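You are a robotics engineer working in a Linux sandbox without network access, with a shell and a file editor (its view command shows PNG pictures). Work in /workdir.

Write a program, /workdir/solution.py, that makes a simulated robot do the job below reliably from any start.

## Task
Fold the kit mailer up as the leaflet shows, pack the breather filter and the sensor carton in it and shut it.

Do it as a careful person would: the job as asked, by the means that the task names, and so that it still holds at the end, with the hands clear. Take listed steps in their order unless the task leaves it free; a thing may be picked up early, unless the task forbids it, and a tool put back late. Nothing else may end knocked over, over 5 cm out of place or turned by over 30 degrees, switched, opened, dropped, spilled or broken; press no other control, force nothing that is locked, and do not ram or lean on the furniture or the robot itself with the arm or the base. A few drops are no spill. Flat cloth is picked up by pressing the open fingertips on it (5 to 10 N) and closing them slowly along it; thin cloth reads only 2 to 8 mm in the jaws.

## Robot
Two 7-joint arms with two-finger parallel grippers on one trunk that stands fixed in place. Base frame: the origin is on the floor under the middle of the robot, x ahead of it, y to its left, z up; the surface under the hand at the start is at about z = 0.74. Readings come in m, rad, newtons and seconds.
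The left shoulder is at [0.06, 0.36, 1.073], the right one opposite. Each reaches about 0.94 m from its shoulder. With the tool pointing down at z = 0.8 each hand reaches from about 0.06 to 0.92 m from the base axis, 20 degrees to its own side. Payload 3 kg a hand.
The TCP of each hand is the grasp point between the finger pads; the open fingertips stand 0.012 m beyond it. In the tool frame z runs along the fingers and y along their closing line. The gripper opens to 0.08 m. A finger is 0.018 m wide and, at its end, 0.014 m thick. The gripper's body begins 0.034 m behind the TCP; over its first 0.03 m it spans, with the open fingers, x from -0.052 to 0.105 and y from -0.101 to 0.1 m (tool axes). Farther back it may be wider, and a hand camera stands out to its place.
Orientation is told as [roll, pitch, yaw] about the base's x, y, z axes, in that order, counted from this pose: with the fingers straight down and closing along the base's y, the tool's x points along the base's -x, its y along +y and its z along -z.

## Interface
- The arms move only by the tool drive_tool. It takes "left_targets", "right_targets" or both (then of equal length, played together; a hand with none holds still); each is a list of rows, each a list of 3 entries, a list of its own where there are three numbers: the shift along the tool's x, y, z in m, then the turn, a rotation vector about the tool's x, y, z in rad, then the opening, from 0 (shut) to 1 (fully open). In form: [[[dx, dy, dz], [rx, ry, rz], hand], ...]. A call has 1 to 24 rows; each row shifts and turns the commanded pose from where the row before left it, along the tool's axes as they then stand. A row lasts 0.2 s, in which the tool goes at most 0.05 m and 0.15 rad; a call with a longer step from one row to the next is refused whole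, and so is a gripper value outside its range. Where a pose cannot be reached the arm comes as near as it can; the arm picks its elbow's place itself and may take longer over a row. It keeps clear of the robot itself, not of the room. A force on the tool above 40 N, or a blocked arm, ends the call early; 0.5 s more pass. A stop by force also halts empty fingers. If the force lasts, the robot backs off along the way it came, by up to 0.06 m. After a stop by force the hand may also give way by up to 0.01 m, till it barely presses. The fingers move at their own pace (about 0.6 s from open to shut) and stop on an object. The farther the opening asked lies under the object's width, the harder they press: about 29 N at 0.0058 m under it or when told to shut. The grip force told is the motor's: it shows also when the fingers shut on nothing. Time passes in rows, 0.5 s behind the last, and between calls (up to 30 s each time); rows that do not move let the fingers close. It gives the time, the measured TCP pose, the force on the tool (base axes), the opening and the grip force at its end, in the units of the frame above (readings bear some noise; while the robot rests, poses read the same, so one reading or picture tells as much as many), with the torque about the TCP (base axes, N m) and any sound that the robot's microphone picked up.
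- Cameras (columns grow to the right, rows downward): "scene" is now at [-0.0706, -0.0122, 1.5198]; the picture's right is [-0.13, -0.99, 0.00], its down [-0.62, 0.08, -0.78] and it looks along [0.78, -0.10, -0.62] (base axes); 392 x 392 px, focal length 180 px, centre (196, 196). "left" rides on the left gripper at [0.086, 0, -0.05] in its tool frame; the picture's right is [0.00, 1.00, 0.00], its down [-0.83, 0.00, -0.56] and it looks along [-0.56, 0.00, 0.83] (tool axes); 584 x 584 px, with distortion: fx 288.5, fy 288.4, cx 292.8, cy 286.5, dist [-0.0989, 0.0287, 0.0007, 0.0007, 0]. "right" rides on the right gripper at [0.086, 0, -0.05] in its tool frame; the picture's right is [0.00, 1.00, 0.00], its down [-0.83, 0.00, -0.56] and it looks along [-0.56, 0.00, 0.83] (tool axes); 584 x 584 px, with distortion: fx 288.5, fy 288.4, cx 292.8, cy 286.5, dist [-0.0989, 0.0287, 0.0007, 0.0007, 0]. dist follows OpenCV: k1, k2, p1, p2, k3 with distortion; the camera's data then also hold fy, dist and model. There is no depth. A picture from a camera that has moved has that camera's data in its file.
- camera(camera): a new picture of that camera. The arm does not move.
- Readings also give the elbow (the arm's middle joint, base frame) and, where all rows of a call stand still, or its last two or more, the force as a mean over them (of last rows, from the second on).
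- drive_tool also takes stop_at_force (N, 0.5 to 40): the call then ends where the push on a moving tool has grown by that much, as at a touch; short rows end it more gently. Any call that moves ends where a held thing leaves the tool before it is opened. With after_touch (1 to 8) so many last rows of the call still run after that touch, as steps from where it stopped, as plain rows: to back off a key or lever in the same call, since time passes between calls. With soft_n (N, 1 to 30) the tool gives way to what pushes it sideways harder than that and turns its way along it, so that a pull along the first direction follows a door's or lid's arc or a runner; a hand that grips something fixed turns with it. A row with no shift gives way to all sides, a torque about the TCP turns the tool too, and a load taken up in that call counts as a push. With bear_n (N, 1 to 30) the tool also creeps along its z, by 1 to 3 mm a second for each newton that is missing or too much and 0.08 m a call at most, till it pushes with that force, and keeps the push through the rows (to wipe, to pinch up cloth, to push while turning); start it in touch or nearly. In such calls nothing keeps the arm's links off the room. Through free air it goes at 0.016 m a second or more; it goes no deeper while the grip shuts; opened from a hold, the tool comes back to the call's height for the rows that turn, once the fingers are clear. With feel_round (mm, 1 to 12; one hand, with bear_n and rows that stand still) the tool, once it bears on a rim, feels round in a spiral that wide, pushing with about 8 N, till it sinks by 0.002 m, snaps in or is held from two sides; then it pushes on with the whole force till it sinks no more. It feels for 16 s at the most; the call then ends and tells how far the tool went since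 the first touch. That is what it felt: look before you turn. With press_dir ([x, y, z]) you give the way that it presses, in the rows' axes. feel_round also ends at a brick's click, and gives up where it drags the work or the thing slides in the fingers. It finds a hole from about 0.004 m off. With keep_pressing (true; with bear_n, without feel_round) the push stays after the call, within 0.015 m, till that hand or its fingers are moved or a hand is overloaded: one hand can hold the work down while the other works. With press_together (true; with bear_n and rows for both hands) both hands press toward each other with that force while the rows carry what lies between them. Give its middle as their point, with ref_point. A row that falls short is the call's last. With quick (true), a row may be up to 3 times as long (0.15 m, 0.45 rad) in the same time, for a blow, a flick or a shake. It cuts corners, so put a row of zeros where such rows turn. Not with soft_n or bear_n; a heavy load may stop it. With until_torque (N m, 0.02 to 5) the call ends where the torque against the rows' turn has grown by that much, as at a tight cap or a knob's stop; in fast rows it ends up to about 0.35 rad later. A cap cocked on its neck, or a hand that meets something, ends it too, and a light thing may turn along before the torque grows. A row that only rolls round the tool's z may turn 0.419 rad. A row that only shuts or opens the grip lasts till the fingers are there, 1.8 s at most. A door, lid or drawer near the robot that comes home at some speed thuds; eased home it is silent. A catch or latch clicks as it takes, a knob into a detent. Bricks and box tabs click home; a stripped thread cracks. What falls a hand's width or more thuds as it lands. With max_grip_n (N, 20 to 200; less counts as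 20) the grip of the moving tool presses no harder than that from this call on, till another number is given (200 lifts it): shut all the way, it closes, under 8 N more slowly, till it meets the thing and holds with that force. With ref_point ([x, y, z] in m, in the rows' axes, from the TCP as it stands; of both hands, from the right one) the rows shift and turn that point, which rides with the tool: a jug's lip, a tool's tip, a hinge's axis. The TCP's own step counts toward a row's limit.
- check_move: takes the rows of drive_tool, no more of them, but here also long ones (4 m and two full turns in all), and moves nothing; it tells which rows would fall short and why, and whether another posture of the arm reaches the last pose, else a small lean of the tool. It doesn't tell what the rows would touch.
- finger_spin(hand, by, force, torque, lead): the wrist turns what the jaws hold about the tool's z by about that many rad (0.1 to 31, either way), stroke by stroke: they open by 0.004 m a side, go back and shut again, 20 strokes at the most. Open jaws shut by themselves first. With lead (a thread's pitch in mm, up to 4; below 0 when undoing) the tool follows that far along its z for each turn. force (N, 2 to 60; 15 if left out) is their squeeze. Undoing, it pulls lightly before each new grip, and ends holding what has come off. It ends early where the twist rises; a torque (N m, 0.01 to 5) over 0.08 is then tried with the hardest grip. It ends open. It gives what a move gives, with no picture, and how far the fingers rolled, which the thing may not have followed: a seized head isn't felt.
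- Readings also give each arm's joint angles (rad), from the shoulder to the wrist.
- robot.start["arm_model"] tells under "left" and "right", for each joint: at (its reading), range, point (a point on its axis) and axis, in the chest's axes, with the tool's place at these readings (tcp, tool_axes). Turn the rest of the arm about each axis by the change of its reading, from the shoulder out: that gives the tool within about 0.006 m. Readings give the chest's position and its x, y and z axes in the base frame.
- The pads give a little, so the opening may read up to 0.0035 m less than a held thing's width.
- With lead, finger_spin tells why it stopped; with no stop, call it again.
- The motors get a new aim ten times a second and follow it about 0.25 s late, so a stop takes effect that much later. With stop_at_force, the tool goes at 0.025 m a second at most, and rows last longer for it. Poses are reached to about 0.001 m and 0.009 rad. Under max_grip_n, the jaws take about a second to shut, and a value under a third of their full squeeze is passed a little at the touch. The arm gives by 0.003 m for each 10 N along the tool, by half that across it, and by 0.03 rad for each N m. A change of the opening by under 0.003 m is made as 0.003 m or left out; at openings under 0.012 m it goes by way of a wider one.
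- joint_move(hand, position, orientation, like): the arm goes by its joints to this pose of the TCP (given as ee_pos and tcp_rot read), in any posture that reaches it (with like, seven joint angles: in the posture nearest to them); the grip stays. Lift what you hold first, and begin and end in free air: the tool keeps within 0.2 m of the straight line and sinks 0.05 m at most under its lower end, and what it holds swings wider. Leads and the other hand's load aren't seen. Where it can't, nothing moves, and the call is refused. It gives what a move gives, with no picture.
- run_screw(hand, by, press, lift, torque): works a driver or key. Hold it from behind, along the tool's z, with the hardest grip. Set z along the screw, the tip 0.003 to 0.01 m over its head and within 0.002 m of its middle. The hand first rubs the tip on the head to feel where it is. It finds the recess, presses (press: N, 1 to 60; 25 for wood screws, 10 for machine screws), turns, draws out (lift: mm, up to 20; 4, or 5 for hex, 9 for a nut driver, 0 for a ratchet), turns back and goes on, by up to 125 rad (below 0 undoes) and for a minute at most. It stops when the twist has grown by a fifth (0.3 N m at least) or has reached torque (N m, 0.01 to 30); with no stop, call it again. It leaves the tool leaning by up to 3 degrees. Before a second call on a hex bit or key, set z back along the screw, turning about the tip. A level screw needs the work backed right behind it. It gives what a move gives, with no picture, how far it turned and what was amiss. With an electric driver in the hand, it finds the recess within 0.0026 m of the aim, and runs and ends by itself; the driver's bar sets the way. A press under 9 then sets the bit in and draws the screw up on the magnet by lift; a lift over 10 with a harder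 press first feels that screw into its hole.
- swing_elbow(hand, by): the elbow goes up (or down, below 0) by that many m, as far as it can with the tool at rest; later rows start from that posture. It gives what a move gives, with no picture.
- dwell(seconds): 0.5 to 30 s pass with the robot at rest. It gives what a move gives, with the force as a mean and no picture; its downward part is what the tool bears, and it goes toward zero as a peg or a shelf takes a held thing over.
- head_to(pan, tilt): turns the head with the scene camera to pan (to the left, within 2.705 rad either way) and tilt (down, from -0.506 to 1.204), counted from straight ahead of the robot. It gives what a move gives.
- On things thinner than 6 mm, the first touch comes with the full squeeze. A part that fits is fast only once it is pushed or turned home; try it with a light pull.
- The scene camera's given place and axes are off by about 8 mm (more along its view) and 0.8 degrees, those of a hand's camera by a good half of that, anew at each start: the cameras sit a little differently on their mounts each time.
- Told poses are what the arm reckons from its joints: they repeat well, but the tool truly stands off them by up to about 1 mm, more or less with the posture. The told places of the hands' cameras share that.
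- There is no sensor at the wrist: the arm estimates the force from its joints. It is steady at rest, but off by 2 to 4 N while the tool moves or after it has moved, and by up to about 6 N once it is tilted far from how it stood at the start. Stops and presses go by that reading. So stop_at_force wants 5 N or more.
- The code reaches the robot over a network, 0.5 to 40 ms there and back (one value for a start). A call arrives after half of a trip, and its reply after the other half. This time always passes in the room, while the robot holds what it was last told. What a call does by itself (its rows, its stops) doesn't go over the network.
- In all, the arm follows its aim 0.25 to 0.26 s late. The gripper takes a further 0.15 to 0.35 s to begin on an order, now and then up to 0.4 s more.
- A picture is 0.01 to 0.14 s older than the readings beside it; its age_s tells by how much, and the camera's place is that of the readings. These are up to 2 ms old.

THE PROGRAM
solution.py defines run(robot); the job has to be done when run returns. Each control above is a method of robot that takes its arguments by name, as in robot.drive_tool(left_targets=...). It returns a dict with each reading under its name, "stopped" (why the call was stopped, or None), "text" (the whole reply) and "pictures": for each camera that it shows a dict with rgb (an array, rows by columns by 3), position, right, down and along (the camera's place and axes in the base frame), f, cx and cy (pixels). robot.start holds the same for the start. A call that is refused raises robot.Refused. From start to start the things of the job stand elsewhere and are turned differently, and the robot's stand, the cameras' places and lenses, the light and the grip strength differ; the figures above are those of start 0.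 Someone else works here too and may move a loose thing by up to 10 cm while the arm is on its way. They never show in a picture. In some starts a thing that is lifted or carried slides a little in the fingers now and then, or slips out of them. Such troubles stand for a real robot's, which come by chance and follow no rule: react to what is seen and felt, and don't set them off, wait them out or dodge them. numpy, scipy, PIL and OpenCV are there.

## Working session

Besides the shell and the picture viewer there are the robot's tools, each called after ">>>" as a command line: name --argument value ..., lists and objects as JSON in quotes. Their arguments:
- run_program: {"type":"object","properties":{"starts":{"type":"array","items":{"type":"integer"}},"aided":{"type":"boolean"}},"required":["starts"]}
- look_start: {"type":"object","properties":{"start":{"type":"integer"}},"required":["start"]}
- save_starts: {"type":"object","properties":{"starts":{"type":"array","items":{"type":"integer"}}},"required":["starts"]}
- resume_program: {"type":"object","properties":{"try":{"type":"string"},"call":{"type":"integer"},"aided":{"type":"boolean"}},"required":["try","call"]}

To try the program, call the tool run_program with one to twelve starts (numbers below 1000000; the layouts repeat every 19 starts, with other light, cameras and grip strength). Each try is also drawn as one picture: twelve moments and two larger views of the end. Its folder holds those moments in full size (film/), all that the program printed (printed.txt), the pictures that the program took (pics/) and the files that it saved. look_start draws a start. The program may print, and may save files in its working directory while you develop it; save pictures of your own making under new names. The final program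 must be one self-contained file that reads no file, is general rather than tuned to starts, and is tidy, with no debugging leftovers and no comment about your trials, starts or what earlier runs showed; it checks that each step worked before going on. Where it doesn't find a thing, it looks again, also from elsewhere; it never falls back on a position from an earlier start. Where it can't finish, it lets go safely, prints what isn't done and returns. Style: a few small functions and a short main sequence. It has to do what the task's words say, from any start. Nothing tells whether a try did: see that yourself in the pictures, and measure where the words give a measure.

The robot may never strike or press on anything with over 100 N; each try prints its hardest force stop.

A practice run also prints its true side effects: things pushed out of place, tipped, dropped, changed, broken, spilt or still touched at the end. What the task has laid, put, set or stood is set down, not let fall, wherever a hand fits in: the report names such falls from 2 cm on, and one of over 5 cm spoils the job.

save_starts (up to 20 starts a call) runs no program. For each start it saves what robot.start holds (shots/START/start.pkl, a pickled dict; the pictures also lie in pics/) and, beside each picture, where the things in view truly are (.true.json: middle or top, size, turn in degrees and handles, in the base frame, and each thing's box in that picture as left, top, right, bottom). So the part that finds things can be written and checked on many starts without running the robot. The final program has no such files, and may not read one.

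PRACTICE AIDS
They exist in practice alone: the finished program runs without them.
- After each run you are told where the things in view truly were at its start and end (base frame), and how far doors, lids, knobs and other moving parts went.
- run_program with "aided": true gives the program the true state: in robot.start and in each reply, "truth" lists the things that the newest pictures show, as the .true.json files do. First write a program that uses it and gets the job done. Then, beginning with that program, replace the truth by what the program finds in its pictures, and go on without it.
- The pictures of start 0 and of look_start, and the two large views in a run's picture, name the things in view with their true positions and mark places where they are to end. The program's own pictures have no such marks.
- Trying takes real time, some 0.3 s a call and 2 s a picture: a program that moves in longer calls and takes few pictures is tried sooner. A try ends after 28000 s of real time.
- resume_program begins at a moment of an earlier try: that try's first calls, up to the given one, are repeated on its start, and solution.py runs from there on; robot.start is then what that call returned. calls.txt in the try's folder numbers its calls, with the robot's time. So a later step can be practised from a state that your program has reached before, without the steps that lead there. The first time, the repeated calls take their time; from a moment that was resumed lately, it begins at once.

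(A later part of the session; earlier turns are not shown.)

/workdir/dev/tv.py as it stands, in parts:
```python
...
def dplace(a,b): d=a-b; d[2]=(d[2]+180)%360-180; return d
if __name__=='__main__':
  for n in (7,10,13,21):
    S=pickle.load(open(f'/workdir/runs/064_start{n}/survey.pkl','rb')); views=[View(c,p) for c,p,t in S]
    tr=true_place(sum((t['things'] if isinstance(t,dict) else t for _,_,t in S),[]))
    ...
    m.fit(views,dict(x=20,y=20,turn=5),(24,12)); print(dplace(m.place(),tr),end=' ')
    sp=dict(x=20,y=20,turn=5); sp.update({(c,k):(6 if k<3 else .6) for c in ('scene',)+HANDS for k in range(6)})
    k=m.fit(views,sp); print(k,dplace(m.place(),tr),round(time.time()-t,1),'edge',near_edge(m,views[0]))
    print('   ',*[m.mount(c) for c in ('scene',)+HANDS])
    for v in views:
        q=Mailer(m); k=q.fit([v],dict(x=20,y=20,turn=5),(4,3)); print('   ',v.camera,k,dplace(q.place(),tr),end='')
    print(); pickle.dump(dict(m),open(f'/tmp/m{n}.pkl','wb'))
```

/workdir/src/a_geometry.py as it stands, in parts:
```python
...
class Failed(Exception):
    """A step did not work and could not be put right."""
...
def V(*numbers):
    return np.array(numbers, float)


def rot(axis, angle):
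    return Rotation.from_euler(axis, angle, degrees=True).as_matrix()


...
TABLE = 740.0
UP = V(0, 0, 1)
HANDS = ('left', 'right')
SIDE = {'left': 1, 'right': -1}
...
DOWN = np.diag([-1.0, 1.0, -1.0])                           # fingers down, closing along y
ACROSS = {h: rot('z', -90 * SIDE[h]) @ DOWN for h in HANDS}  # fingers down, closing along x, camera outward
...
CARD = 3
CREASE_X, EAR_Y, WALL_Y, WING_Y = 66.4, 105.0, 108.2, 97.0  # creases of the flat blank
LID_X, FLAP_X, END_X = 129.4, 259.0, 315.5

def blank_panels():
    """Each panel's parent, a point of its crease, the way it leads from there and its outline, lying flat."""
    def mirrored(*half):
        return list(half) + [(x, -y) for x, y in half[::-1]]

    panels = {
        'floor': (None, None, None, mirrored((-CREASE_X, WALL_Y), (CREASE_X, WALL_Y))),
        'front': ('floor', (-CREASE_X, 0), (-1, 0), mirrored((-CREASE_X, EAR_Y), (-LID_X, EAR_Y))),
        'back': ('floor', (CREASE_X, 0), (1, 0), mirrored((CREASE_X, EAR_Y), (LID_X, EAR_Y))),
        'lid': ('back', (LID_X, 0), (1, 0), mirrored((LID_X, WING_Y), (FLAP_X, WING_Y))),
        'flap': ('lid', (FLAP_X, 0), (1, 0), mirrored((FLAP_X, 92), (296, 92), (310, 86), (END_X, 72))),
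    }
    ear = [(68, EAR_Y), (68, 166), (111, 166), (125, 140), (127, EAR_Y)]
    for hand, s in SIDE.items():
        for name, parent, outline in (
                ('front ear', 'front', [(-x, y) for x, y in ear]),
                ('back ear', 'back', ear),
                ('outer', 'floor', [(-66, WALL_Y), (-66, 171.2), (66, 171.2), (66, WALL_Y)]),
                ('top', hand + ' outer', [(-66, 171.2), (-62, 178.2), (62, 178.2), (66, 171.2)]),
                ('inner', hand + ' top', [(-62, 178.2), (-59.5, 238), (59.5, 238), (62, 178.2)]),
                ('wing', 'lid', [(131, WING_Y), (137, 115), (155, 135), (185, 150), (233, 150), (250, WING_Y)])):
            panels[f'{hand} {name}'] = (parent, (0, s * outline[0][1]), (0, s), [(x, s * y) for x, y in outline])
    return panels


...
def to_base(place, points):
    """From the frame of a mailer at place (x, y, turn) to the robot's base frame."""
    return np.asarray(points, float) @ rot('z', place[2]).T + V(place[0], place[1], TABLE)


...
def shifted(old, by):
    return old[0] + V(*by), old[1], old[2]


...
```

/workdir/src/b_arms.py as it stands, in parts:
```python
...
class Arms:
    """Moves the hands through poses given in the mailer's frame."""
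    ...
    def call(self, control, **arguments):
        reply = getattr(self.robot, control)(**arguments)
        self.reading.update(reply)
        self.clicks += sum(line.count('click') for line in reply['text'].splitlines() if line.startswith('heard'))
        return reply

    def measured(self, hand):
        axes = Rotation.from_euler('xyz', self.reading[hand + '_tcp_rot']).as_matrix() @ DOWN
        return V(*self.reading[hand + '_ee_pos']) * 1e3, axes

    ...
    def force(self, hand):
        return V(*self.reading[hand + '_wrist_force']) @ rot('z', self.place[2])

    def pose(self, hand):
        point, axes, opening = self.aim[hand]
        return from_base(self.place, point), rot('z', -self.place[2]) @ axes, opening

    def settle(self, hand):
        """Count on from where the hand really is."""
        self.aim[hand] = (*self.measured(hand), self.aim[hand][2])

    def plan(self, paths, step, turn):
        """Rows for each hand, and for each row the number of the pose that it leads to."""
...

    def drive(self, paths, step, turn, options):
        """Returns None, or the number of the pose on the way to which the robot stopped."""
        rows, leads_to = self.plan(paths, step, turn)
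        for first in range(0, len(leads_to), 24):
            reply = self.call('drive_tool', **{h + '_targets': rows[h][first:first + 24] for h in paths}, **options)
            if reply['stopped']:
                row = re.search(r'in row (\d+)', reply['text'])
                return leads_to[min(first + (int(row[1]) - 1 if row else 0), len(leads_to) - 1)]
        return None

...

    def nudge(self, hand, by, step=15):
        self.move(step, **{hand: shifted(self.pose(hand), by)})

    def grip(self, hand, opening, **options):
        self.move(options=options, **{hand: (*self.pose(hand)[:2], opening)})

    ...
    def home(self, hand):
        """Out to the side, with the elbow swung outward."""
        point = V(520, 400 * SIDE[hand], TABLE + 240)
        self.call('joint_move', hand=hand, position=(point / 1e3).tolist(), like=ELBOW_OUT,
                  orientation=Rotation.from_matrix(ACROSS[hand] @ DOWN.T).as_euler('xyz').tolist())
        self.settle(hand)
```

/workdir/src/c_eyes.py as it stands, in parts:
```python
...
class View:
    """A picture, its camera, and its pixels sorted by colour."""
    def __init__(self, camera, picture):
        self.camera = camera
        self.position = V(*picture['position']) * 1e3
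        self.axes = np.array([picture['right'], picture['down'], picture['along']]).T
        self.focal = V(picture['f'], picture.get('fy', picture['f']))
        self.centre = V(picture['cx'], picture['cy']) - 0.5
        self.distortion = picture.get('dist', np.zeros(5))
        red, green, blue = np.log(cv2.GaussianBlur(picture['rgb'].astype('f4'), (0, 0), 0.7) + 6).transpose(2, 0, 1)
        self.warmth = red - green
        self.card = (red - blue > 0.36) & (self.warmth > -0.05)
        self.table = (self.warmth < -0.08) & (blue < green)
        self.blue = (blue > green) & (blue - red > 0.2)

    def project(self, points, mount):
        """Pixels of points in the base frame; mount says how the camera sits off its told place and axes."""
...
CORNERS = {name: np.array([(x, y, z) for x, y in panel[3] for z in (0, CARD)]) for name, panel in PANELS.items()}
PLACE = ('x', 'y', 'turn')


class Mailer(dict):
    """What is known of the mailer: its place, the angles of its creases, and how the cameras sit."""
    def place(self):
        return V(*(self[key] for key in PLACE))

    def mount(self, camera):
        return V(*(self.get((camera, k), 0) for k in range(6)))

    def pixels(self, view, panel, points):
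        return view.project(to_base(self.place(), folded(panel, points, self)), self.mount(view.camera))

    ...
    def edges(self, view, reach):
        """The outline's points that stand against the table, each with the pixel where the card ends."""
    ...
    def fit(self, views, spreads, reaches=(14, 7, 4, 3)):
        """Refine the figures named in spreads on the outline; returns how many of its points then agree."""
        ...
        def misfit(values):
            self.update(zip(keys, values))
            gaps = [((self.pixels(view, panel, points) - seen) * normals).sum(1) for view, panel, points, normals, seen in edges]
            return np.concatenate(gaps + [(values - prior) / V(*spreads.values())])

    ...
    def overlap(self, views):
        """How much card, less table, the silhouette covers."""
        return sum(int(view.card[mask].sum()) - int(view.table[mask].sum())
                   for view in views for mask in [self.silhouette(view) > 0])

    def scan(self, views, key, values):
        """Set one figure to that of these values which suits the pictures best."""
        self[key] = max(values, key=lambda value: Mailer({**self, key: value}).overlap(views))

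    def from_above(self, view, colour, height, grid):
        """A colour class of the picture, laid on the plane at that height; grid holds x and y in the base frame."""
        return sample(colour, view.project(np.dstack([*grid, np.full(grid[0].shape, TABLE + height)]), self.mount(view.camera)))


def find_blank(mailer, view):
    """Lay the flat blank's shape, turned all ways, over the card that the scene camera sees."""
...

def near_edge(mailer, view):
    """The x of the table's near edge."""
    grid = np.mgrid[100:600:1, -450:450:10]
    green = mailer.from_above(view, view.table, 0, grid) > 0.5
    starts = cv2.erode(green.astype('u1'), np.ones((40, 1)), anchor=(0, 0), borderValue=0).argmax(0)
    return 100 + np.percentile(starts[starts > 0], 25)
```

View /tmp/a.png

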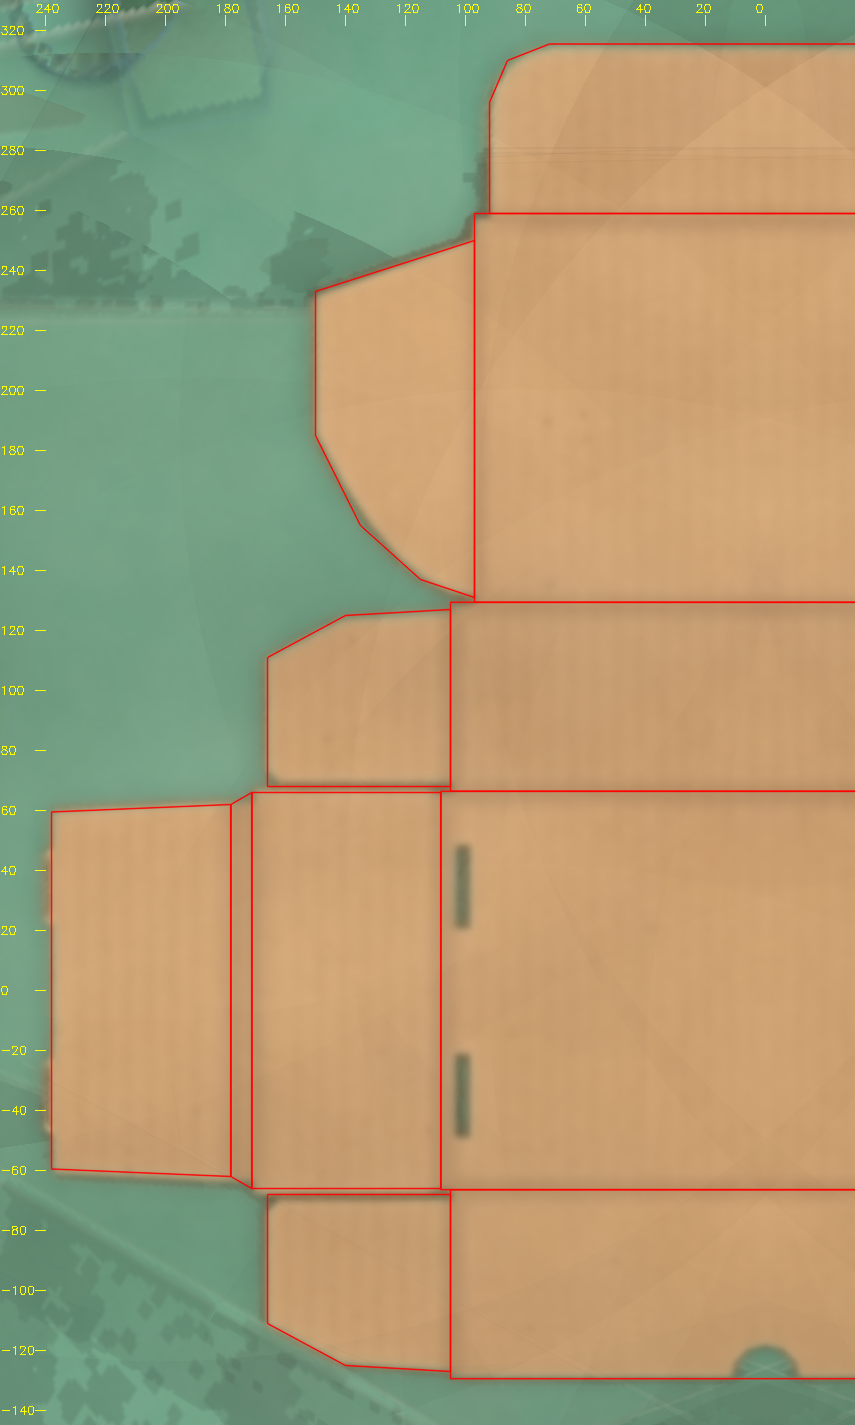

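```bash
cd /workdir; python3 - <<'EOF'
s=open('src/c_eyes.py').read()
s=s.replace("""            gaps = [((self.pixels(view, panel, points) - seen) * normals).sum(1) for view, panel, points, normals, seen in edges]
""","""            gaps = [((self.pixels(view, panel, points) - seen) * normals).sum(1) + self.get((view.camera, 'blur'), 0)
                    for view, panel, points, normals, seen in edges]
""")
i=s.index('def near_edge')
s=s[:i]+'''def near_edge(mailer, views):
    """The x of the table's near edge: where, coming from the robot, the green begins."""
    grid = np.mgrid[100:520:1, -400:400:10]
    green = sum(mailer.from_above(view, view.table, 0, grid).mean(1) for view in views)
    return 100 + 20 + np.correlate(green, np.repeat([-1, 1], 20)).argmax()

'''
open('src/c_eyes.py','w').write(s)
s=open('dev/tv.py').read()
s=s.replace("for k in range(6)})","for k in range(6)}); sp.update({(c,'blur'):1 for c in ('scene',)+HANDS})").replace("near_edge(m,views[0])","near_edge(m,views[1:3]),near_edge(m,views[:1])").replace("[m.mount(c) for c","[np.r_[m.mount(c),m[c,'blur']] for c")
open('dev/tv.py','w').write(s)
EOF
python3 dev/tv.py; cat > /tmp/t.py <<'EOF'
exec(open('/workdir/dev/tv.py').read().split("if __name__")[0])
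from collections import defaultdict
acc=defaultdict(list)
for n in (7,10,13,21):
    S=pickle.load(open(f'/workdir/runs/064_start{n}/survey.pkl','rb')); m=Mailer(pickle.load(open(f'/tmp/m{n}.pkl','rb')))
    for c,p,t in S[1:]:
        v=View(c,p)
        for _,panel,pts,nr,seen in m.edges(v,4):
            g=((seen-m.pixels(v,panel,pts))*nr).sum(1)-m[c,'blur']; sc=np.linalg.norm(to_base(m.place(),pts)-v.position,axis=1)/288
            for q,e in zip(pts,g*sc): acc[panel.replace('left ','').replace('right ',''),round(q[0]),abs(round(q[1]))].append(e)
cur=None
for k in sorted(acc):
    if k[0]!=cur: print('\n',k[0],end=': '); cur=k[0]
    print(f'{k[1]},{k[2]}={np.median(acc[k]):.1f}',end=' ')
EOF
python3 /tmp/t.py
```

```text
7 True [-18.7  -3.9   1.5] 0.2 [-0.  -1.6  0.2] 915 [-0.3 -1.1  0.2] 3.0 edge 252 170
    [ 0.4 -2.4  3.3  0.2  0.1  0.7  0.4] [-0.6 -2.8  4.  -0.2 -0.5  0.1  1. ] [ 1.4  3.5 -8.8 -0.3 -0.4 -0.4  0.9]
    scene 198 [-0.2 -1.2  0.2]    left 183 [-0.5 -0.5  0.1]    right 191 [-0.6 -1.5  0.1]    left 165 [-0.1 -0.9  0.2]    right 189 [-0.2 -1.3  0.2]
10 True [-14.2   2.4  -0.5] 0.2 [-0.7 -2.5 -0. ] 889 [ 0.2  0.4 -0. ] 3.0 edge 305 177
    [ 3.7 -6.3 13.5  0.   0.1  0.4  0.3] [ 6.6 -0.7 -0.5 -0.2 -0.3 -0.3  0.6] [ 4.7  3.3 -6.5  0.  -0.2 -0.3  0.9]
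    scene 212 [0.2 0.6 0.1]    left 169 [0.1 0.6 0.1]    right 167 [ 0.   0.2 -0. ]    left 181 [ 0.4  0.5 -0. ]    right 164 [ 0.4  0.2 -0. ]
13 True [ 10.6 -12.6  -0.2] 0.2 [-2.6 -1.9  0.2] 1098 [-0.3 -0.5  0.2] 3.3 edge 355 353
    [ 0.4  9.4 15.6 -0.  -0.7  0.   0.3] [ 0.3 -1.4 -1.1 -0.4  0.3 -0.   0.7] [-0.5 -0.1  7.6 -0.7  0.3  0.2  0.7]
    scene 225 [-0.3 -0.5  0.2]    left 225 [-0.6 -0.2  0.1]    right 223 [-0.4 -0.5  0.2]    left 224 [-0.2 -0.4  0.3]    right 201 [-0.1 -0.7  0.2]
21 True [8.  0.4 0.4] 0.2 [ 1.1 -2.2  0.4] 874 [-0.7  1.4 -0.2] 3.1 edge 303 304
    [-1.3  2.9  8.6 -0.5  0.  -0.1  0.5] [ 3.4 -2.   9.2 -0.  -0.   0.7  0.1] [ 3.6 -0.1 -5.   0.1 -0.2  0.5  0.3]
    scene 187 [-0.6  1.2 -0.2]    left 198 [-0.3  1.2 -0.2]    right 183 [-0.3  1.4 -0.1]    left 153 [-0.8  1.1 -0.2]    right 183 [-0.9  1.6 -0.3]

 back ear: 72,166=-0.6 79,166=0.4 86,166=0.4 93,166=0.5 100,166=0.5 107,166=0.4 113,163=-0.1 116,156=-0.1 120,150=-0.1 123,143=-0.3 125,136=-0.9 126,116=-0.7 126,122=-0.8 126,130=-0.8 
 flap: 263,92=0.0 270,92=-0.1 278,92=-0.0 285,92=-0.1 292,92=-0.2 300,90=0.0 306,88=-0.5 311,82=-0.6 314,76=-0.4 316,0=-0.8 316,7=-0.4 316,14=-0.6 316,21=-0.9 316,27=-0.7 316,34=-0.5 316,41=-0.8 316,48=-0.7 316,55=-0.6 316,62=-0.6 316,69=-0.8 
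 front: -129,4=-8.8 -129,10=-1.7 -129,18=-0.3 -129,24=-0.3 -129,32=-0.2 -129,38=-0.5 -129,46=-0.2 -129,52=-0.3 -129,60=-0.3 -129,66=-0.3 -129,74=-0.2 -129,80=-0.3 -129,88=-0.5 -129,94=-0.6 -129,102=-0.9 
 front ear: -127,108=0.1 -126,116=0.0 -126,122=-0.1 -126,130=-0.2 -125,136=-0.4 -123,143=0.1 -120,150=0.2 -116,156=0.5 -113,163=0.3 -107,166=0.2 -100,166=0.5 -93,166=0.4 -86,166=0.4 -79,166=0.2 -72,166=-1.0 
 inner: -62,182=1.4 -62,188=1.6 -61,195=1.4 -61,201=1.5 -61,208=1.4 -60,215=1.5 -60,221=1.5 -60,228=1.2 -60,235=1.1 -56,238=-0.0 -49,238=0.7 -42,238=2.1 -35,238=2.3 -28,238=2.4 -21,238=0.6 -14,238=-0.0 -7,238=0.0 0,238=0.0 7,238=0.1 14,238=0.1 21,238=0.8 28,238=2.4 35,238=2.4 42,238=2.2 49,238=0.5 56,238=0.0 60,215=0.5 60,221=0.5 60,228=0.5 60,235=0.2 61,195=0.7 61,201=0.6 61,208=0.6 62,182=0.4 62,188=0.8 
 lid: 133,97=5.9 249,97=3.0 256,97=-0.4 259,94=-0.5 
 outer: -66,168=1.4 -63,171=0.8 63,171=1.1 66,168=0.6 
 top: -64,175=-0.2 64,175=-1.1 
 wing: 136,112=-0.5 139,118=-1.0 144,122=-1.1 148,128=-1.3 153,132=-2.6 158,136=-2.5 164,140=-1.8 170,142=-1.1 176,146=-0.8 182,148=-0.7 188,150=-0.0 195,150=0.1 202,150=0.2 209,150=0.2 216,150=0.3 223,150=0.1 230,150=0.3 234,147=-0.2 236,140=-0.0 238,133=0.4 240,127=0.6 243,120=0.6 245,114=0.8 247,107=1.1 249,100=1.4 
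```

```bash
cd /workdir; python3 - <<'EOF'
s=open('src/a_geometry.py').read()
s=s.replace("129.4, 259.0, 315.5","129.4, 259.0, 315.0").replace("[(-66, 171.2), (-62, 178.2), (62, 178.2), (66, 171.2)]","[(-66, 171.2), (-63, 178.2), (63, 178.2), (66, 171.2)]").replace("[(-62, 178.2), (-59.5, 238), (59.5, 238), (62, 178.2)]","[(-63, 178.2), (-60.5, 238), (60.5, 238), (63, 178.2)]").replace("(155, 135)","(157, 134)").replace("(250, WING_Y)","(251, WING_Y)")
open('src/a_geometry.py','w').write(s)
EOF
cat > /tmp/t.py <<'EOF'
exec(open('/workdir/dev/tv.py').read().split("if __name__")[0])
R={'breather filter':[], 'sensor carton':[]}; TB=[]; CD=[]
for n in range(38):
    s=pickle.load(open(f'/workdir/shots/{n}/start.pkl','rb'))
    for c in HANDS:
        p=s['pictures'][c]; v=View(c,p); r,g,b=np.log(cv2.GaussianBlur(p['rgb'].astype('f4'),(0,0),.7)+6).transpose(2,0,1)
        tb=np.median((b-g)[v.table]); TB.append((tb,*np.percentile((r-g)[v.table],[50,97]),v.table.mean()))
        if v.card.mean()>.08: CD.append((np.median((r-b)[v.card]),np.median((r-g)[v.card])))
        for t in json.load(open(f'/workdir/shots/{n}/pics/000_{c}.true.json'))['things']:
            if t['name'] in R and 'box' in t:
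                x0,y0,x1,y1=t['box']; sl=np.s_[max(0,y0):y1,max(0,x0):x1]
                if min(x0,y0)<0 or max(x1,y1)>500 or (b-g)[sl].size<300: continue
                R[t['name']].append((np.percentile((b-g)[sl],95),np.percentile((b-g)[sl],95)-tb,np.percentile((b-r)[sl],95)))
np.set_printoptions(precision=2)
for k,v in list(R.items())+[('table',TB),('card',CD)]: print(k,len(v),'\n',np.percentile(v,[0,5,50,95,100],axis=0).T)
EOF
python3 /tmp/t.py
```

```text
breather filter 35 
 [[0.31 0.32 0.37 0.42 0.45]
 [0.55 0.55 0.59 0.62 0.63]
 [0.7  0.73 0.85 0.92 0.99]]
sensor carton 40 
 [[0.04 0.05 0.11 0.17 0.24]
 [0.28 0.29 0.32 0.34 0.35]
 [0.36 0.38 0.5  0.69 0.75]]
table 76 
 [[-0.29 -0.26 -0.22 -0.16 -0.1 ]
 [-0.42 -0.41 -0.36 -0.3  -0.25]
 [-0.27 -0.23 -0.16 -0.09 -0.09]
 [ 0.21  0.27  0.38  0.47  0.54]]
card 71 
 [[0.4  0.46 0.56 0.63 0.68]
 [0.15 0.18 0.22 0.26 0.27]]
```

```bash
cd /workdir; python3 - <<'EOF'
s=open('src/c_eyes.py').read()
s=s.replace("""        self.warmth = red - green
        self.card = (red - blue > 0.36) & (self.warmth > -0.05)
        self.table = (self.warmth < -0.08) & (blue < green)
        self.blue = (blue > green) & (blue - red > 0.2)
""","""        self.warmth = red - green
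        self.blueness = blue - green - np.median((blue - green)[self.warmth <= np.percentile(self.warmth, 15)])
        self.card = (self.warmth - self.blueness > 0.15) & (self.warmth > -0.05)
        self.table = (self.warmth < -0.08) & (self.blueness < 0.16)
        self.blue = (self.blueness > 0.18) & (self.blueness - self.warmth > 0.4)
""")
s=s.replace('''    def scan(self, views, key, values):
        """Set one figure to that of these values which suits the pictures best."""
        self[key] = max(values, key=lambda value: Mailer({**self, key: value}).overlap(views))
''','''    def scan(self, views, key, span):
        """Change one figure, by up to span either way, if that plainly suits the pictures better."""
        now = self.get(key, 0)
        self[key] = now + max(np.linspace(-span, span, 13),
                              key=lambda by: Mailer({**self, key: now + by}).overlap(views) - 60 * abs(by / span) ** 0.5)
''')
s+='''
def find_items(mailer, view):
    """The blue things in a hand camera's picture, by name: x, y, the turn of the long side, and the width."""
    grid = np.mgrid[150:1050:1.5, -750:750:1.5]
    found = {}
    for name, (height, widths) in ITEMS.items():
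        blue = cv2.morphologyEx((mailer.from_above(view, view.blue, height, grid) > 0.5).astype('u1'), cv2.MORPH_OPEN, np.ones((2, 2)))
        blueness = mailer.from_above(view, view.blueness, height, grid)
        count, blobs = cv2.connectedComponents(cv2.dilate(blue, np.ones((27, 27))))
        for cells in sorted(((blobs == k) & (blue > 0) for k in range(1, count)), key=np.sum):
            (x, y), (a, b), turn = cv2.minAreaRect(grid[:, cells].T.astype('f4'))
            length, width, turn = (a, b, turn) if a > b else (b, a, turn + 90)
            if 22 < width < 75 and 40 < length < 115 and (np.percentile(blueness[cells], 90) > 0.45) == (name == 'filter'):
                upright_filter = name == 'filter' and cells.sum() * 1.5 ** 2 > 1400
                width = widths[0] if upright_filter else min(widths, key=lambda known: abs(known - width))
                found[name] = V(x, y, 0 if upright_filter else turn, width)
    return found

'''
s=s.replace("PLACE = ('x', 'y', 'turn')","PLACE = ('x', 'y', 'turn')\nITEMS = {'carton': (28, (45, 28)), 'filter': (40, (48, 40))}  # height; width as it stands, and fallen over")
open('src/c_eyes.py','w').write(s)
s=open('src/b_arms.py').read()
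i=s.index('    def drive('); j=s.index('    def nudge(')
s=s[:i]+'''    def drive(self, paths, step, turn, **options):
        """Returns None, or the number of the pose on the way to which the robot stopped."""
        rows, leads_to = self.plan(paths, step, turn)
        for first in range(0, len(leads_to), 24):
            reply = self.call('drive_tool', **{h + '_targets': rows[h][first:first + 24] for h in paths}, **options)
            if reply['stopped']:
                row = re.search(r'in row (\\d+)', reply['text'])
                return leads_to[min(first + (int(row[1]) - 1 if row else 0), len(leads_to) - 1)]
        return None

    def in_base(self, path):
        return [(to_base(self.place, point), rot('z', self.place[2]) @ axes, opening)
                for point, axes, opening in (path if isinstance(path, list) else [path])]

    def move(self, step=40, turn=7.5, **paths):
        """Lead the hands through their poses, at most `step` mm and `turn` degrees a row; go on after a stop."""
        paths = {hand: self.in_base(path) for hand, path in paths.items()}
        for _ in range(3):
            count = len(next(iter(paths.values())))
            stopped_at = self.drive(paths, step, turn)
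            if stopped_at is None:
                if all(np.linalg.norm(self.measured(h)[0] - self.aim[h][0]) < 18 for h in paths):
                    return
                break
            paths = {h: paths[h][stopped_at:] if h in paths else [self.aim[h]] * (count - stopped_at) for h in HANDS}
            for hand in HANDS:
                self.settle(hand)
        raise Failed('a hand did not get to its place')

    def attempt(self, hand, path, step=40, **options):
        """Like move, but a stop (a touch, or a thing that slips out) ends it; tells whether it went through."""
        if self.drive({hand: self.in_base(path)}, step, 7.5, **options) is None:
            return True
        self.settle(hand)
        return False

'''+s[j:]
s=s.replace("self.move(options=options, **{hand: (*self.pose(hand)[:2], opening)})","self.attempt(hand, (*self.pose(hand)[:2], opening), **options)")
open('src/b_arms.py','w').write(s)
EOF
cat > src/d_job.py <<'EOF'

# ---------------------------------------------------------------- looking

BASE = V(0, 0, 0)


class Job:
    """The arms and all that has been seen."""

    def __init__(self, robot):
        self.arms = Arms(robot)
        self.mailer = Mailer()
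        self.items = {}
        self.edge = None

    def view(self, camera):
        return View(camera, self.arms.call('camera', camera=camera)['pictures'][camera])

    def views_from(self, **poses):
        """Bring these hands to rest at their poses and take their pictures."""
        self.arms.move(**{hand: [there, there] for hand, there in poses.items()})
        for hand in poses:
            self.arms.settle(hand)
        return [self.view(hand) for hand in poses]

    def look(self, *creases, hands=HANDS):
        """Measure the mailer's place and these creases from above; later poses count from that place."""
        mailer, arms = self.mailer, self.arms
        for x in (30, -40, 100):
            arms.place = V(*mailer.place()[:2], np.clip(mailer['turn'], -20, 20))
            views = self.views_from(**{h: pose((x, 190 * SIDE[h], 380), ACROSS[h], 80) for h in hands}) + [self.view('scene')]
            for span in (90, 30):
                for key in creases:
                    mailer.scan(views, key, span)
                for key in PLACE:
                    mailer.scan(views, key, span / 3 if key == 'turn' else span)
            if mailer.fit(views, {'x': 15, 'y': 15, 'turn': 5, **dict.fromkeys(creases, 8)}) > 60:
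                arms.place = mailer.place()
                return
        raise Failed('the mailer cannot be made out')

    def look_at_item(self, name):
        """Find an item from straight above, searching the table if it is not where it was; returns the hand."""
        arms = self.arms
        arms.place = BASE
        spots = [(x, y) for y in (250, -250, 450, -450) for x in (650, 400)]
        if name in self.items:
            spots = [self.items[name][:2]] + sorted(spots, key=lambda spot: np.linalg.norm(spot - self.items[name][:2]))
        for _ in range(10):
            if not spots:
                break
            x, y = spots.pop(0)
            hand = 'left' if y > 0 else 'right'
            point = within_reach(hand, V(x, y - 86 * SIDE[hand], 290))
            view, = self.views_from(**{hand: pose(point, ACROSS[hand], 80)})
            seen = find_items(self.mailer, view).get(name)
            if seen is not None:
                self.items[name] = seen
                if np.linalg.norm(seen[:2] - (x, y)) < 35:
                    return hand
                spots.insert(0, seen[:2])
            if spots and spots[0][1] * y < 0:
                arms.home(hand)
        raise Failed(f'the {name} cannot be found')


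def from_shoulder(hand, point):
    return V(point[0] - 60, point[1] - 360 * SIDE[hand], 0)


def within_reach(hand, point):
    way = from_shoulder(hand, point)
    return point - way * max(0, 1 - 700 / np.linalg.norm(way))


def survey(job):
    """Find the blank, the table's edge and the items, and true up the cameras on the blank's outline."""
    arms, mailer = job.arms, job.mailer
    for hand in HANDS:
        arms.home(hand)
    for pan, tilt in ((0, 0.85), (0.25, 0.7), (-0.25, 0.7), (0, 1.0)):
        arms.call('head_to', pan=pan, tilt=tilt)
        arms.move(**{h: pose((520, 400 * SIDE[h], 230), ACROSS[h], 80) for h in HANDS})
        scene = job.view('scene')
        if not find_blank(mailer, scene):
            continue
        x, y, _ = to_base(mailer.place(), (60, 0, 0))
        views = job.views_from(**{h: pose((x - 80, y + 160 * SIDE[h], 350), DOWN) for h in HANDS})
        views += job.views_from(**{h: pose((x + 20, y + 230 * SIDE[h], 350), ACROSS[h]) for h in HANDS})
        spreads = {'x': 20, 'y': 20, 'turn': 5}
        mailer.fit(views + [scene], spreads, (24, 12))
        for camera in HANDS + ('scene',):
            spreads.update({(camera, k): 6 if k < 3 else 0.6 for k in range(6)})
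            spreads[camera, 'blur'] = 1
        mailer.fit(views + [scene], spreads)
        if all(Mailer(mailer).fit([view], {'x': 0.1}, (3,)) > 60 for view in views + [scene]):
            job.edge = near_edge(mailer, views[2:])
            for view in views:
                job.items.update(find_items(mailer, view))
            return
        mailer.clear()
    raise Failed('the blank cannot be made out')


# ---------------------------------------------------------------- carrying the items

GRIP_HEIGHT = 17.5


def pick_up(job, name, hand):
    """Grip an item lightly by its sides; returns the hand's lean, or None if it did not get it."""
    arms, s = job.arms, SIDE[hand]
    x, y, turn, width = job.items[name]
    level = rot('z', s * ((s * turn + 130) % 180 - 130))
    way = from_shoulder(hand, (x, y))
    lean = rot('y', -np.clip((np.linalg.norm(way) - 720) / 5, 0, 18) * np.sign(way @ level[:, 0]))
    axes = level @ lean @ DOWN
    view, = job.views_from(**{hand: pose((x, y, 85), axes, 80)})
    seen = find_items(job.mailer, view).get(name)
    if seen is None or np.linalg.norm(seen[:2] - (x, y)) > 25:
        return None
    if arms.attempt(hand, pose((x, y, GRIP_HEIGHT), axes), 10, stop_at_force=10):
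        arms.grip(hand, width - 3, max_grip_n=20)
        if arms.reading[hand + '_gripper_force'] > 3 and abs(arms.width(hand) - width) < 5:
            return lean @ DOWN
    return None


def carry(job, name, route):
    """Take an item along route(hand, axes), whose last pose sets it down; tells whether it got there."""
    arms = job.arms
    hand = job.look_at_item(name)
    axes = pick_up(job, name, hand)
    arrived = False
    if axes is not None:
        *way, down = route(hand, axes)
        arrived = arms.attempt(hand, way + [shifted(down, 9 * UP)], 25) and arms.attempt(hand, down, 1.5)
    arms.grip(hand, job.items[name][3] + 14 if arrived else 80, max_grip_n=200)
    arms.settle(hand)
    arms.nudge(hand, UP * (140 - arms.pose(hand)[0][2]), 30)
    return arrived


def clear_table(job):
    """Stand the items aside, out of the way of the blank and the hands."""
    for name in ITEMS:
        for _ in range(5):
            def route(hand, axes):
                spot = V(590, 410 * SIDE[hand])
                if any(np.linalg.norm(seen[:2] - spot) < 130 for other, seen in job.items.items() if other != name):
                    spot = V(460, 470 * SIDE[hand])
                job.items[name][:2] = spot
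                return [shifted(job.arms.pose(hand), 14 * UP), pose((*spot, GRIP_HEIGHT + 14), axes), pose((*spot, GRIP_HEIGHT), axes)]

            if carry(job, name, route):
                break
        else:
            raise Failed(f'the {name} cannot be moved')


# ---------------------------------------------------------------- raising the front and back walls

def press_on(arms, hand, point, axes, force, sideways=0):
    """Bring the open fingertips down on flat card till they bear on it with that force."""
    on_card = CARD - min((axes @ V(x, y, 0))[2] for x in (-9, 9) for y in (-54, 54))
    arms.move(**{hand: [pose((*point, 90), axes, 80), pose((*point, on_card + 18), axes)]})
    arms.move(5, **{hand: pose((*point, on_card + 4), axes)})
    free = arms.force(hand)
    arms.move(1.2, **{hand: pose((*point, on_card - 0.3 * force), axes)})
    for _ in range(2):
        arms.nudge(hand, np.clip((arms.force(hand) - free - V(sideways, 0, force)) * 0.34, -4, 4), 3)


def slide_blank(job):
    """Slide the blank square to the robot, its front wall over the table's edge."""
    arms, mailer = job.arms, job.mailer
    goal = V(np.clip(430, job.edge + 76, job.edge + 105), 70, 0)
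    for _ in range(6):
        job.look()
        start = mailer.place()
        if (np.abs(goal - start) < (5, 12, 1.5)).all():
            return
        axes = rot('z', -start[2] / 2) @ ACROSS['left']
        arms.move(right=pose((520, -400, 230), ACROSS['right'])) if False else None
        press_on(arms, 'left', (0, 0), axes, 12)
        point, axes, _ = arms.pose('left')
        places = np.linspace(start, goal, 12)[1:]
        arms.place = BASE
        arms.move(8, 3, left=[(to_base(place, point) - TABLE * UP, rot('z', place[2]) @ axes, None) for place in places])
        arms.nudge('left', 60 * UP)
        mailer.update(zip(PLACE, goal))
    raise Failed('the blank does not slide')
EOF
```

```text
(no output)
```

```bash
cd /workdir; ls; ls src dev; cat src/a_geometry.py; cat src/b_arms.py
```

```text
dev
lg
mk
pics
runs
shots
solution.py
src
start0
dev:
base.py
e1.py
e10.py
e11.py
e12.py
e13.py
e14.py
e15.py
e16.py
e17.py
e18.py
e2.py
e3.py
e4.py
e5.py
e6.py
e7.py
e8.py
e9.py
geo.py
model.py
mont.py
off.py
steps.py
steps_062.py
steps_old.py
survey.py
tv.py

src:
a_geometry.py
b_arms.py
c_eyes.py
d_job.py
"""Fold the kit mailer, pack the filter and the carton in it and shut it.

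Lengths are in mm and angles in degrees.  The steps are written in the mailer's own frame: its origin is
on the table under the middle of the floor panel, x leads toward the lid, y to the left and z up.
"""
import re

import cv2
import numpy as np
from scipy.optimize import least_squares
from scipy.spatial.transform import Rotation


class Failed(Exception):
    """A step did not work and could not be put right."""


# ---------------------------------------------------------------- geometry

def V(*numbers):
    return np.array(numbers, float)


def rot(axis, angle):
    return Rotation.from_euler(axis, angle, degrees=True).as_matrix()


def sin(angle):
    return np.sin(np.radians(angle))


def cos(angle):
    return np.cos(np.radians(angle))


def bearing(x, y):
    return np.degrees(np.arctan2(y, x))


TABLE = 740.0
UP = V(0, 0, 1)
HANDS = ('left', 'right')
SIDE = {'left': 1, 'right': -1}
OTHER = {'left': 'right', 'right': 'left'}
DOWN = np.diag([-1.0, 1.0, -1.0])                           # fingers down, closing along y
ACROSS = {h: rot('z', -90 * SIDE[h]) @ DOWN for h in HANDS}  # fingers down, closing along x, camera outward
TIP = 12                                                    # the fingertips' reach beyond the TCP
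FINGER = 14                                                 # a fingertip's thickness
CARD = 3
CREASE_X, EAR_Y, WALL_Y, WING_Y = 66.4, 105.0, 108.2, 97.0  # creases of the flat blank
LID_X, FLAP_X, END_X = 129.4, 259.0, 315.0


def blank_panels():
    """Each panel's parent, a point of its crease, the way it leads from there and its outline, lying flat."""
    def mirrored(*half):
        return list(half) + [(x, -y) for x, y in half[::-1]]

    panels = {
        'floor': (None, None, None, mirrored((-CREASE_X, WALL_Y), (CREASE_X, WALL_Y))),
        'front': ('floor', (-CREASE_X, 0), (-1, 0), mirrored((-CREASE_X, EAR_Y), (-LID_X, EAR_Y))),
        'back': ('floor', (CREASE_X, 0), (1, 0), mirrored((CREASE_X, EAR_Y), (LID_X, EAR_Y))),
        'lid': ('back', (LID_X, 0), (1, 0), mirrored((LID_X, WING_Y), (FLAP_X, WING_Y))),
        'flap': ('lid', (FLAP_X, 0), (1, 0), mirrored((FLAP_X, 92), (296, 92), (310, 86), (END_X, 72))),
    }
    ear = [(68, EAR_Y), (68, 166), (111, 166), (125, 140), (127, EAR_Y)]
    for hand, s in SIDE.items():
        for name, parent, outline in (
                ('front ear', 'front', [(-x, y) for x, y in ear]),
                ('back ear', 'back', ear),
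                ('outer', 'floor', [(-66, WALL_Y), (-66, 171.2), (66, 171.2), (66, WALL_Y)]),
                ('top', hand + ' outer', [(-66, 171.2), (-63, 178.2), (63, 178.2), (66, 171.2)]),
                ('inner', hand + ' top', [(-63, 178.2), (-60.5, 238), (60.5, 238), (63, 178.2)]),
                ('wing', 'lid', [(131, WING_Y), (137, 115), (157, 134), (185, 150), (233, 150), (251, WING_Y)])):
            panels[f'{hand} {name}'] = (parent, (0, s * outline[0][1]), (0, s), [(x, s * y) for x, y in outline])
    return panels


PANELS = blank_panels()


def folded(panel, points, angles):
    """Where points of a panel, given on the flat blank, are when the creases stand at these angles."""
    points = np.array(points, float)
    while panel != 'floor':
        parent, crease, way, _ = PANELS[panel]
        if angles.get(panel):
            centre = V(*crease, CARD / 2)
            turn = Rotation.from_rotvec(V(way[1], -way[0], 0) * np.radians(angles[panel]))
            points = (points - centre) @ turn.as_matrix().T + centre
        panel = parent
    return points


def to_base(place, points):
    """From the frame of a mailer at place (x, y, turn) to the robot's base frame."""
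    return np.asarray(points, float) @ rot('z', place[2]).T + V(place[0], place[1], TABLE)


def from_base(place, points):
    return (np.asarray(points, float) - V(place[0], place[1], TABLE)) @ rot('z', place[2])


def pose(point, axes, opening=None, at=(0, 0, TIP)):
    """The hand's pose with its own point `at` on `point`; with no opening given the fingers stay."""
    return V(*point) - axes @ V(*at), axes, opening


def shifted(old, by):
    return old[0] + V(*by), old[1], old[2]


def raised_to(height, old):
    """The pose lifted, if need be, till fingers, body and camera are that high above the table."""
    point, axes, opening = old
    parts = (((0, 0, 3), (9, opening / 2 + FINGER, 9)), ((0, 0, -20), (10, opening / 2 + 26, 14)),
             ((0, 0, -73), (22, 102, 39)), ((90, 0, -68), (17, 13, 17)))
    lowest = point[2] + min(axes[2] @ centre - np.abs(axes[2]) @ size for centre, size in parts)
    return shifted(old, UP * max(0, height - lowest))


def leading_edge(axes, way, opening=0):
    """The edge of the fingertips that leads when the hand goes that way."""
    x, y, _ = axes.T @ way
    return V(9 * np.sign(x), 0, TIP) if abs(x) > abs(y) else V(0, (FINGER + opening / 2) * np.sign(y), TIP)


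def arc(crease, way, radius, angle):
    """A point of a panel that has swung up from the table by that angle."""
    return V(*crease, CARD / 2) + radius * (V(*way, 0) * cos(angle) + UP * sin(angle))


# ---------------------------------------------------------------- arms

ELBOW_OUT = [-1.74, 0.85, 1.73, 2.41, -0.95, 1.15, -0.98]  # a posture that keeps the forearm off the lid


class Arms:
    """Moves the hands through poses given in the mailer's frame."""

    def __init__(self, robot):
        self.robot = robot
        self.reading = dict(robot.start)
        self.place = V(0, 0, 0)
        self.clicks = 0
        self.aim = {h: (*self.measured(h), min(self.width(h), 80)) for h in HANDS}

    def call(self, control, **arguments):
        reply = getattr(self.robot, control)(**arguments)
        self.reading.update(reply)
        self.clicks += sum(line.count('click') for line in reply['text'].splitlines() if line.startswith('heard'))
        return reply

    def measured(self, hand):
        axes = Rotation.from_euler('xyz', self.reading[hand + '_tcp_rot']).as_matrix() @ DOWN
        return V(*self.reading[hand + '_ee_pos']) * 1e3, axes

    def width(self, hand):
        return self.reading[hand + '_gripper_width'] * 1e3

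    def force(self, hand):
        return V(*self.reading[hand + '_wrist_force']) @ rot('z', self.place[2])

    def pose(self, hand):
        point, axes, opening = self.aim[hand]
        return from_base(self.place, point), rot('z', -self.place[2]) @ axes, opening

    def settle(self, hand):
        """Count on from where the hand really is."""
        self.aim[hand] = (*self.measured(hand), self.aim[hand][2])

    def plan(self, paths, step, turn):
        """Rows for each hand, and for each row the number of the pose that it leads to."""
        rows, leads_to = {h: [] for h in paths}, []
        for number, poses in enumerate(zip(*paths.values())):
            legs = {}
            for hand, (point, axes, opening) in zip(paths, poses):
                start, start_axes, held = self.aim[hand]
                self.aim[hand] = (point, axes, held if opening is None else opening)
                legs[hand] = (start_axes, point - start, Rotation.from_matrix(start_axes.T @ axes).as_rotvec())
            count = max(1, *(int(np.ceil(max(np.linalg.norm(shift) / step, np.degrees(np.linalg.norm(spin)) / turn) - 1e-6))
                             for _, shift, spin in legs.values()))
            for hand, (axes, shift, spin) in legs.items():
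                for k in range(count):
                    now = axes @ Rotation.from_rotvec(spin * k / count).as_matrix()
                    rows[hand].append([(shift @ now / count / 1e3).tolist(), (spin / count).tolist(), self.aim[hand][2] / 80])
            leads_to += [number] * count
        return rows, leads_to

    def drive(self, paths, step, turn, **options):
        """Returns None, or the number of the pose on the way to which the robot stopped."""
        rows, leads_to = self.plan(paths, step, turn)
        for first in range(0, len(leads_to), 24):
            reply = self.call('drive_tool', **{h + '_targets': rows[h][first:first + 24] for h in paths}, **options)
            if reply['stopped']:
                row = re.search(r'in row (\d+)', reply['text'])
                return leads_to[min(first + (int(row[1]) - 1 if row else 0), len(leads_to) - 1)]
        return None

    def in_base(self, path):
        return [(to_base(self.place, point), rot('z', self.place[2]) @ axes, opening)
                for point, axes, opening in (path if isinstance(path, list) else [path])]

    def move(self, step=40, turn=7.5, **paths):
        """Lead the hands through their poses, at most `step` mm and `turn` degrees a row; go on after a stop."""
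        paths = {hand: self.in_base(path) for hand, path in paths.items()}
        for _ in range(3):
            count = len(next(iter(paths.values())))
            stopped_at = self.drive(paths, step, turn)
            if stopped_at is None:
                if all(np.linalg.norm(self.measured(h)[0] - self.aim[h][0]) < 18 for h in paths):
                    return
                break
            paths = {h: paths[h][stopped_at:] if h in paths else [self.aim[h]] * (count - stopped_at) for h in HANDS}
            for hand in HANDS:
                self.settle(hand)
        raise Failed('a hand did not get to its place')

    def attempt(self, hand, path, step=40, **options):
        """Like move, but a stop (a touch, or a thing that slips out) ends it; tells whether it went through."""
        if self.drive({hand: self.in_base(path)}, step, 7.5, **options) is None:
            return True
        self.settle(hand)
        return False

    def nudge(self, hand, by, step=15):
        self.move(step, **{hand: shifted(self.pose(hand), by)})

    def grip(self, hand, opening, **options):
        self.attempt(hand, (*self.pose(hand)[:2], opening), **options)

    def wait(self, seconds):
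        self.call('dwell', seconds=seconds)

    def home(self, hand):
        """Out to the side, with the elbow swung outward."""
        point = V(520, 400 * SIDE[hand], TABLE + 240)
        self.call('joint_move', hand=hand, position=(point / 1e3).tolist(), like=ELBOW_OUT,
                  orientation=Rotation.from_matrix(ACROSS[hand] @ DOWN.T).as_euler('xyz').tolist())
        self.settle(hand)
```

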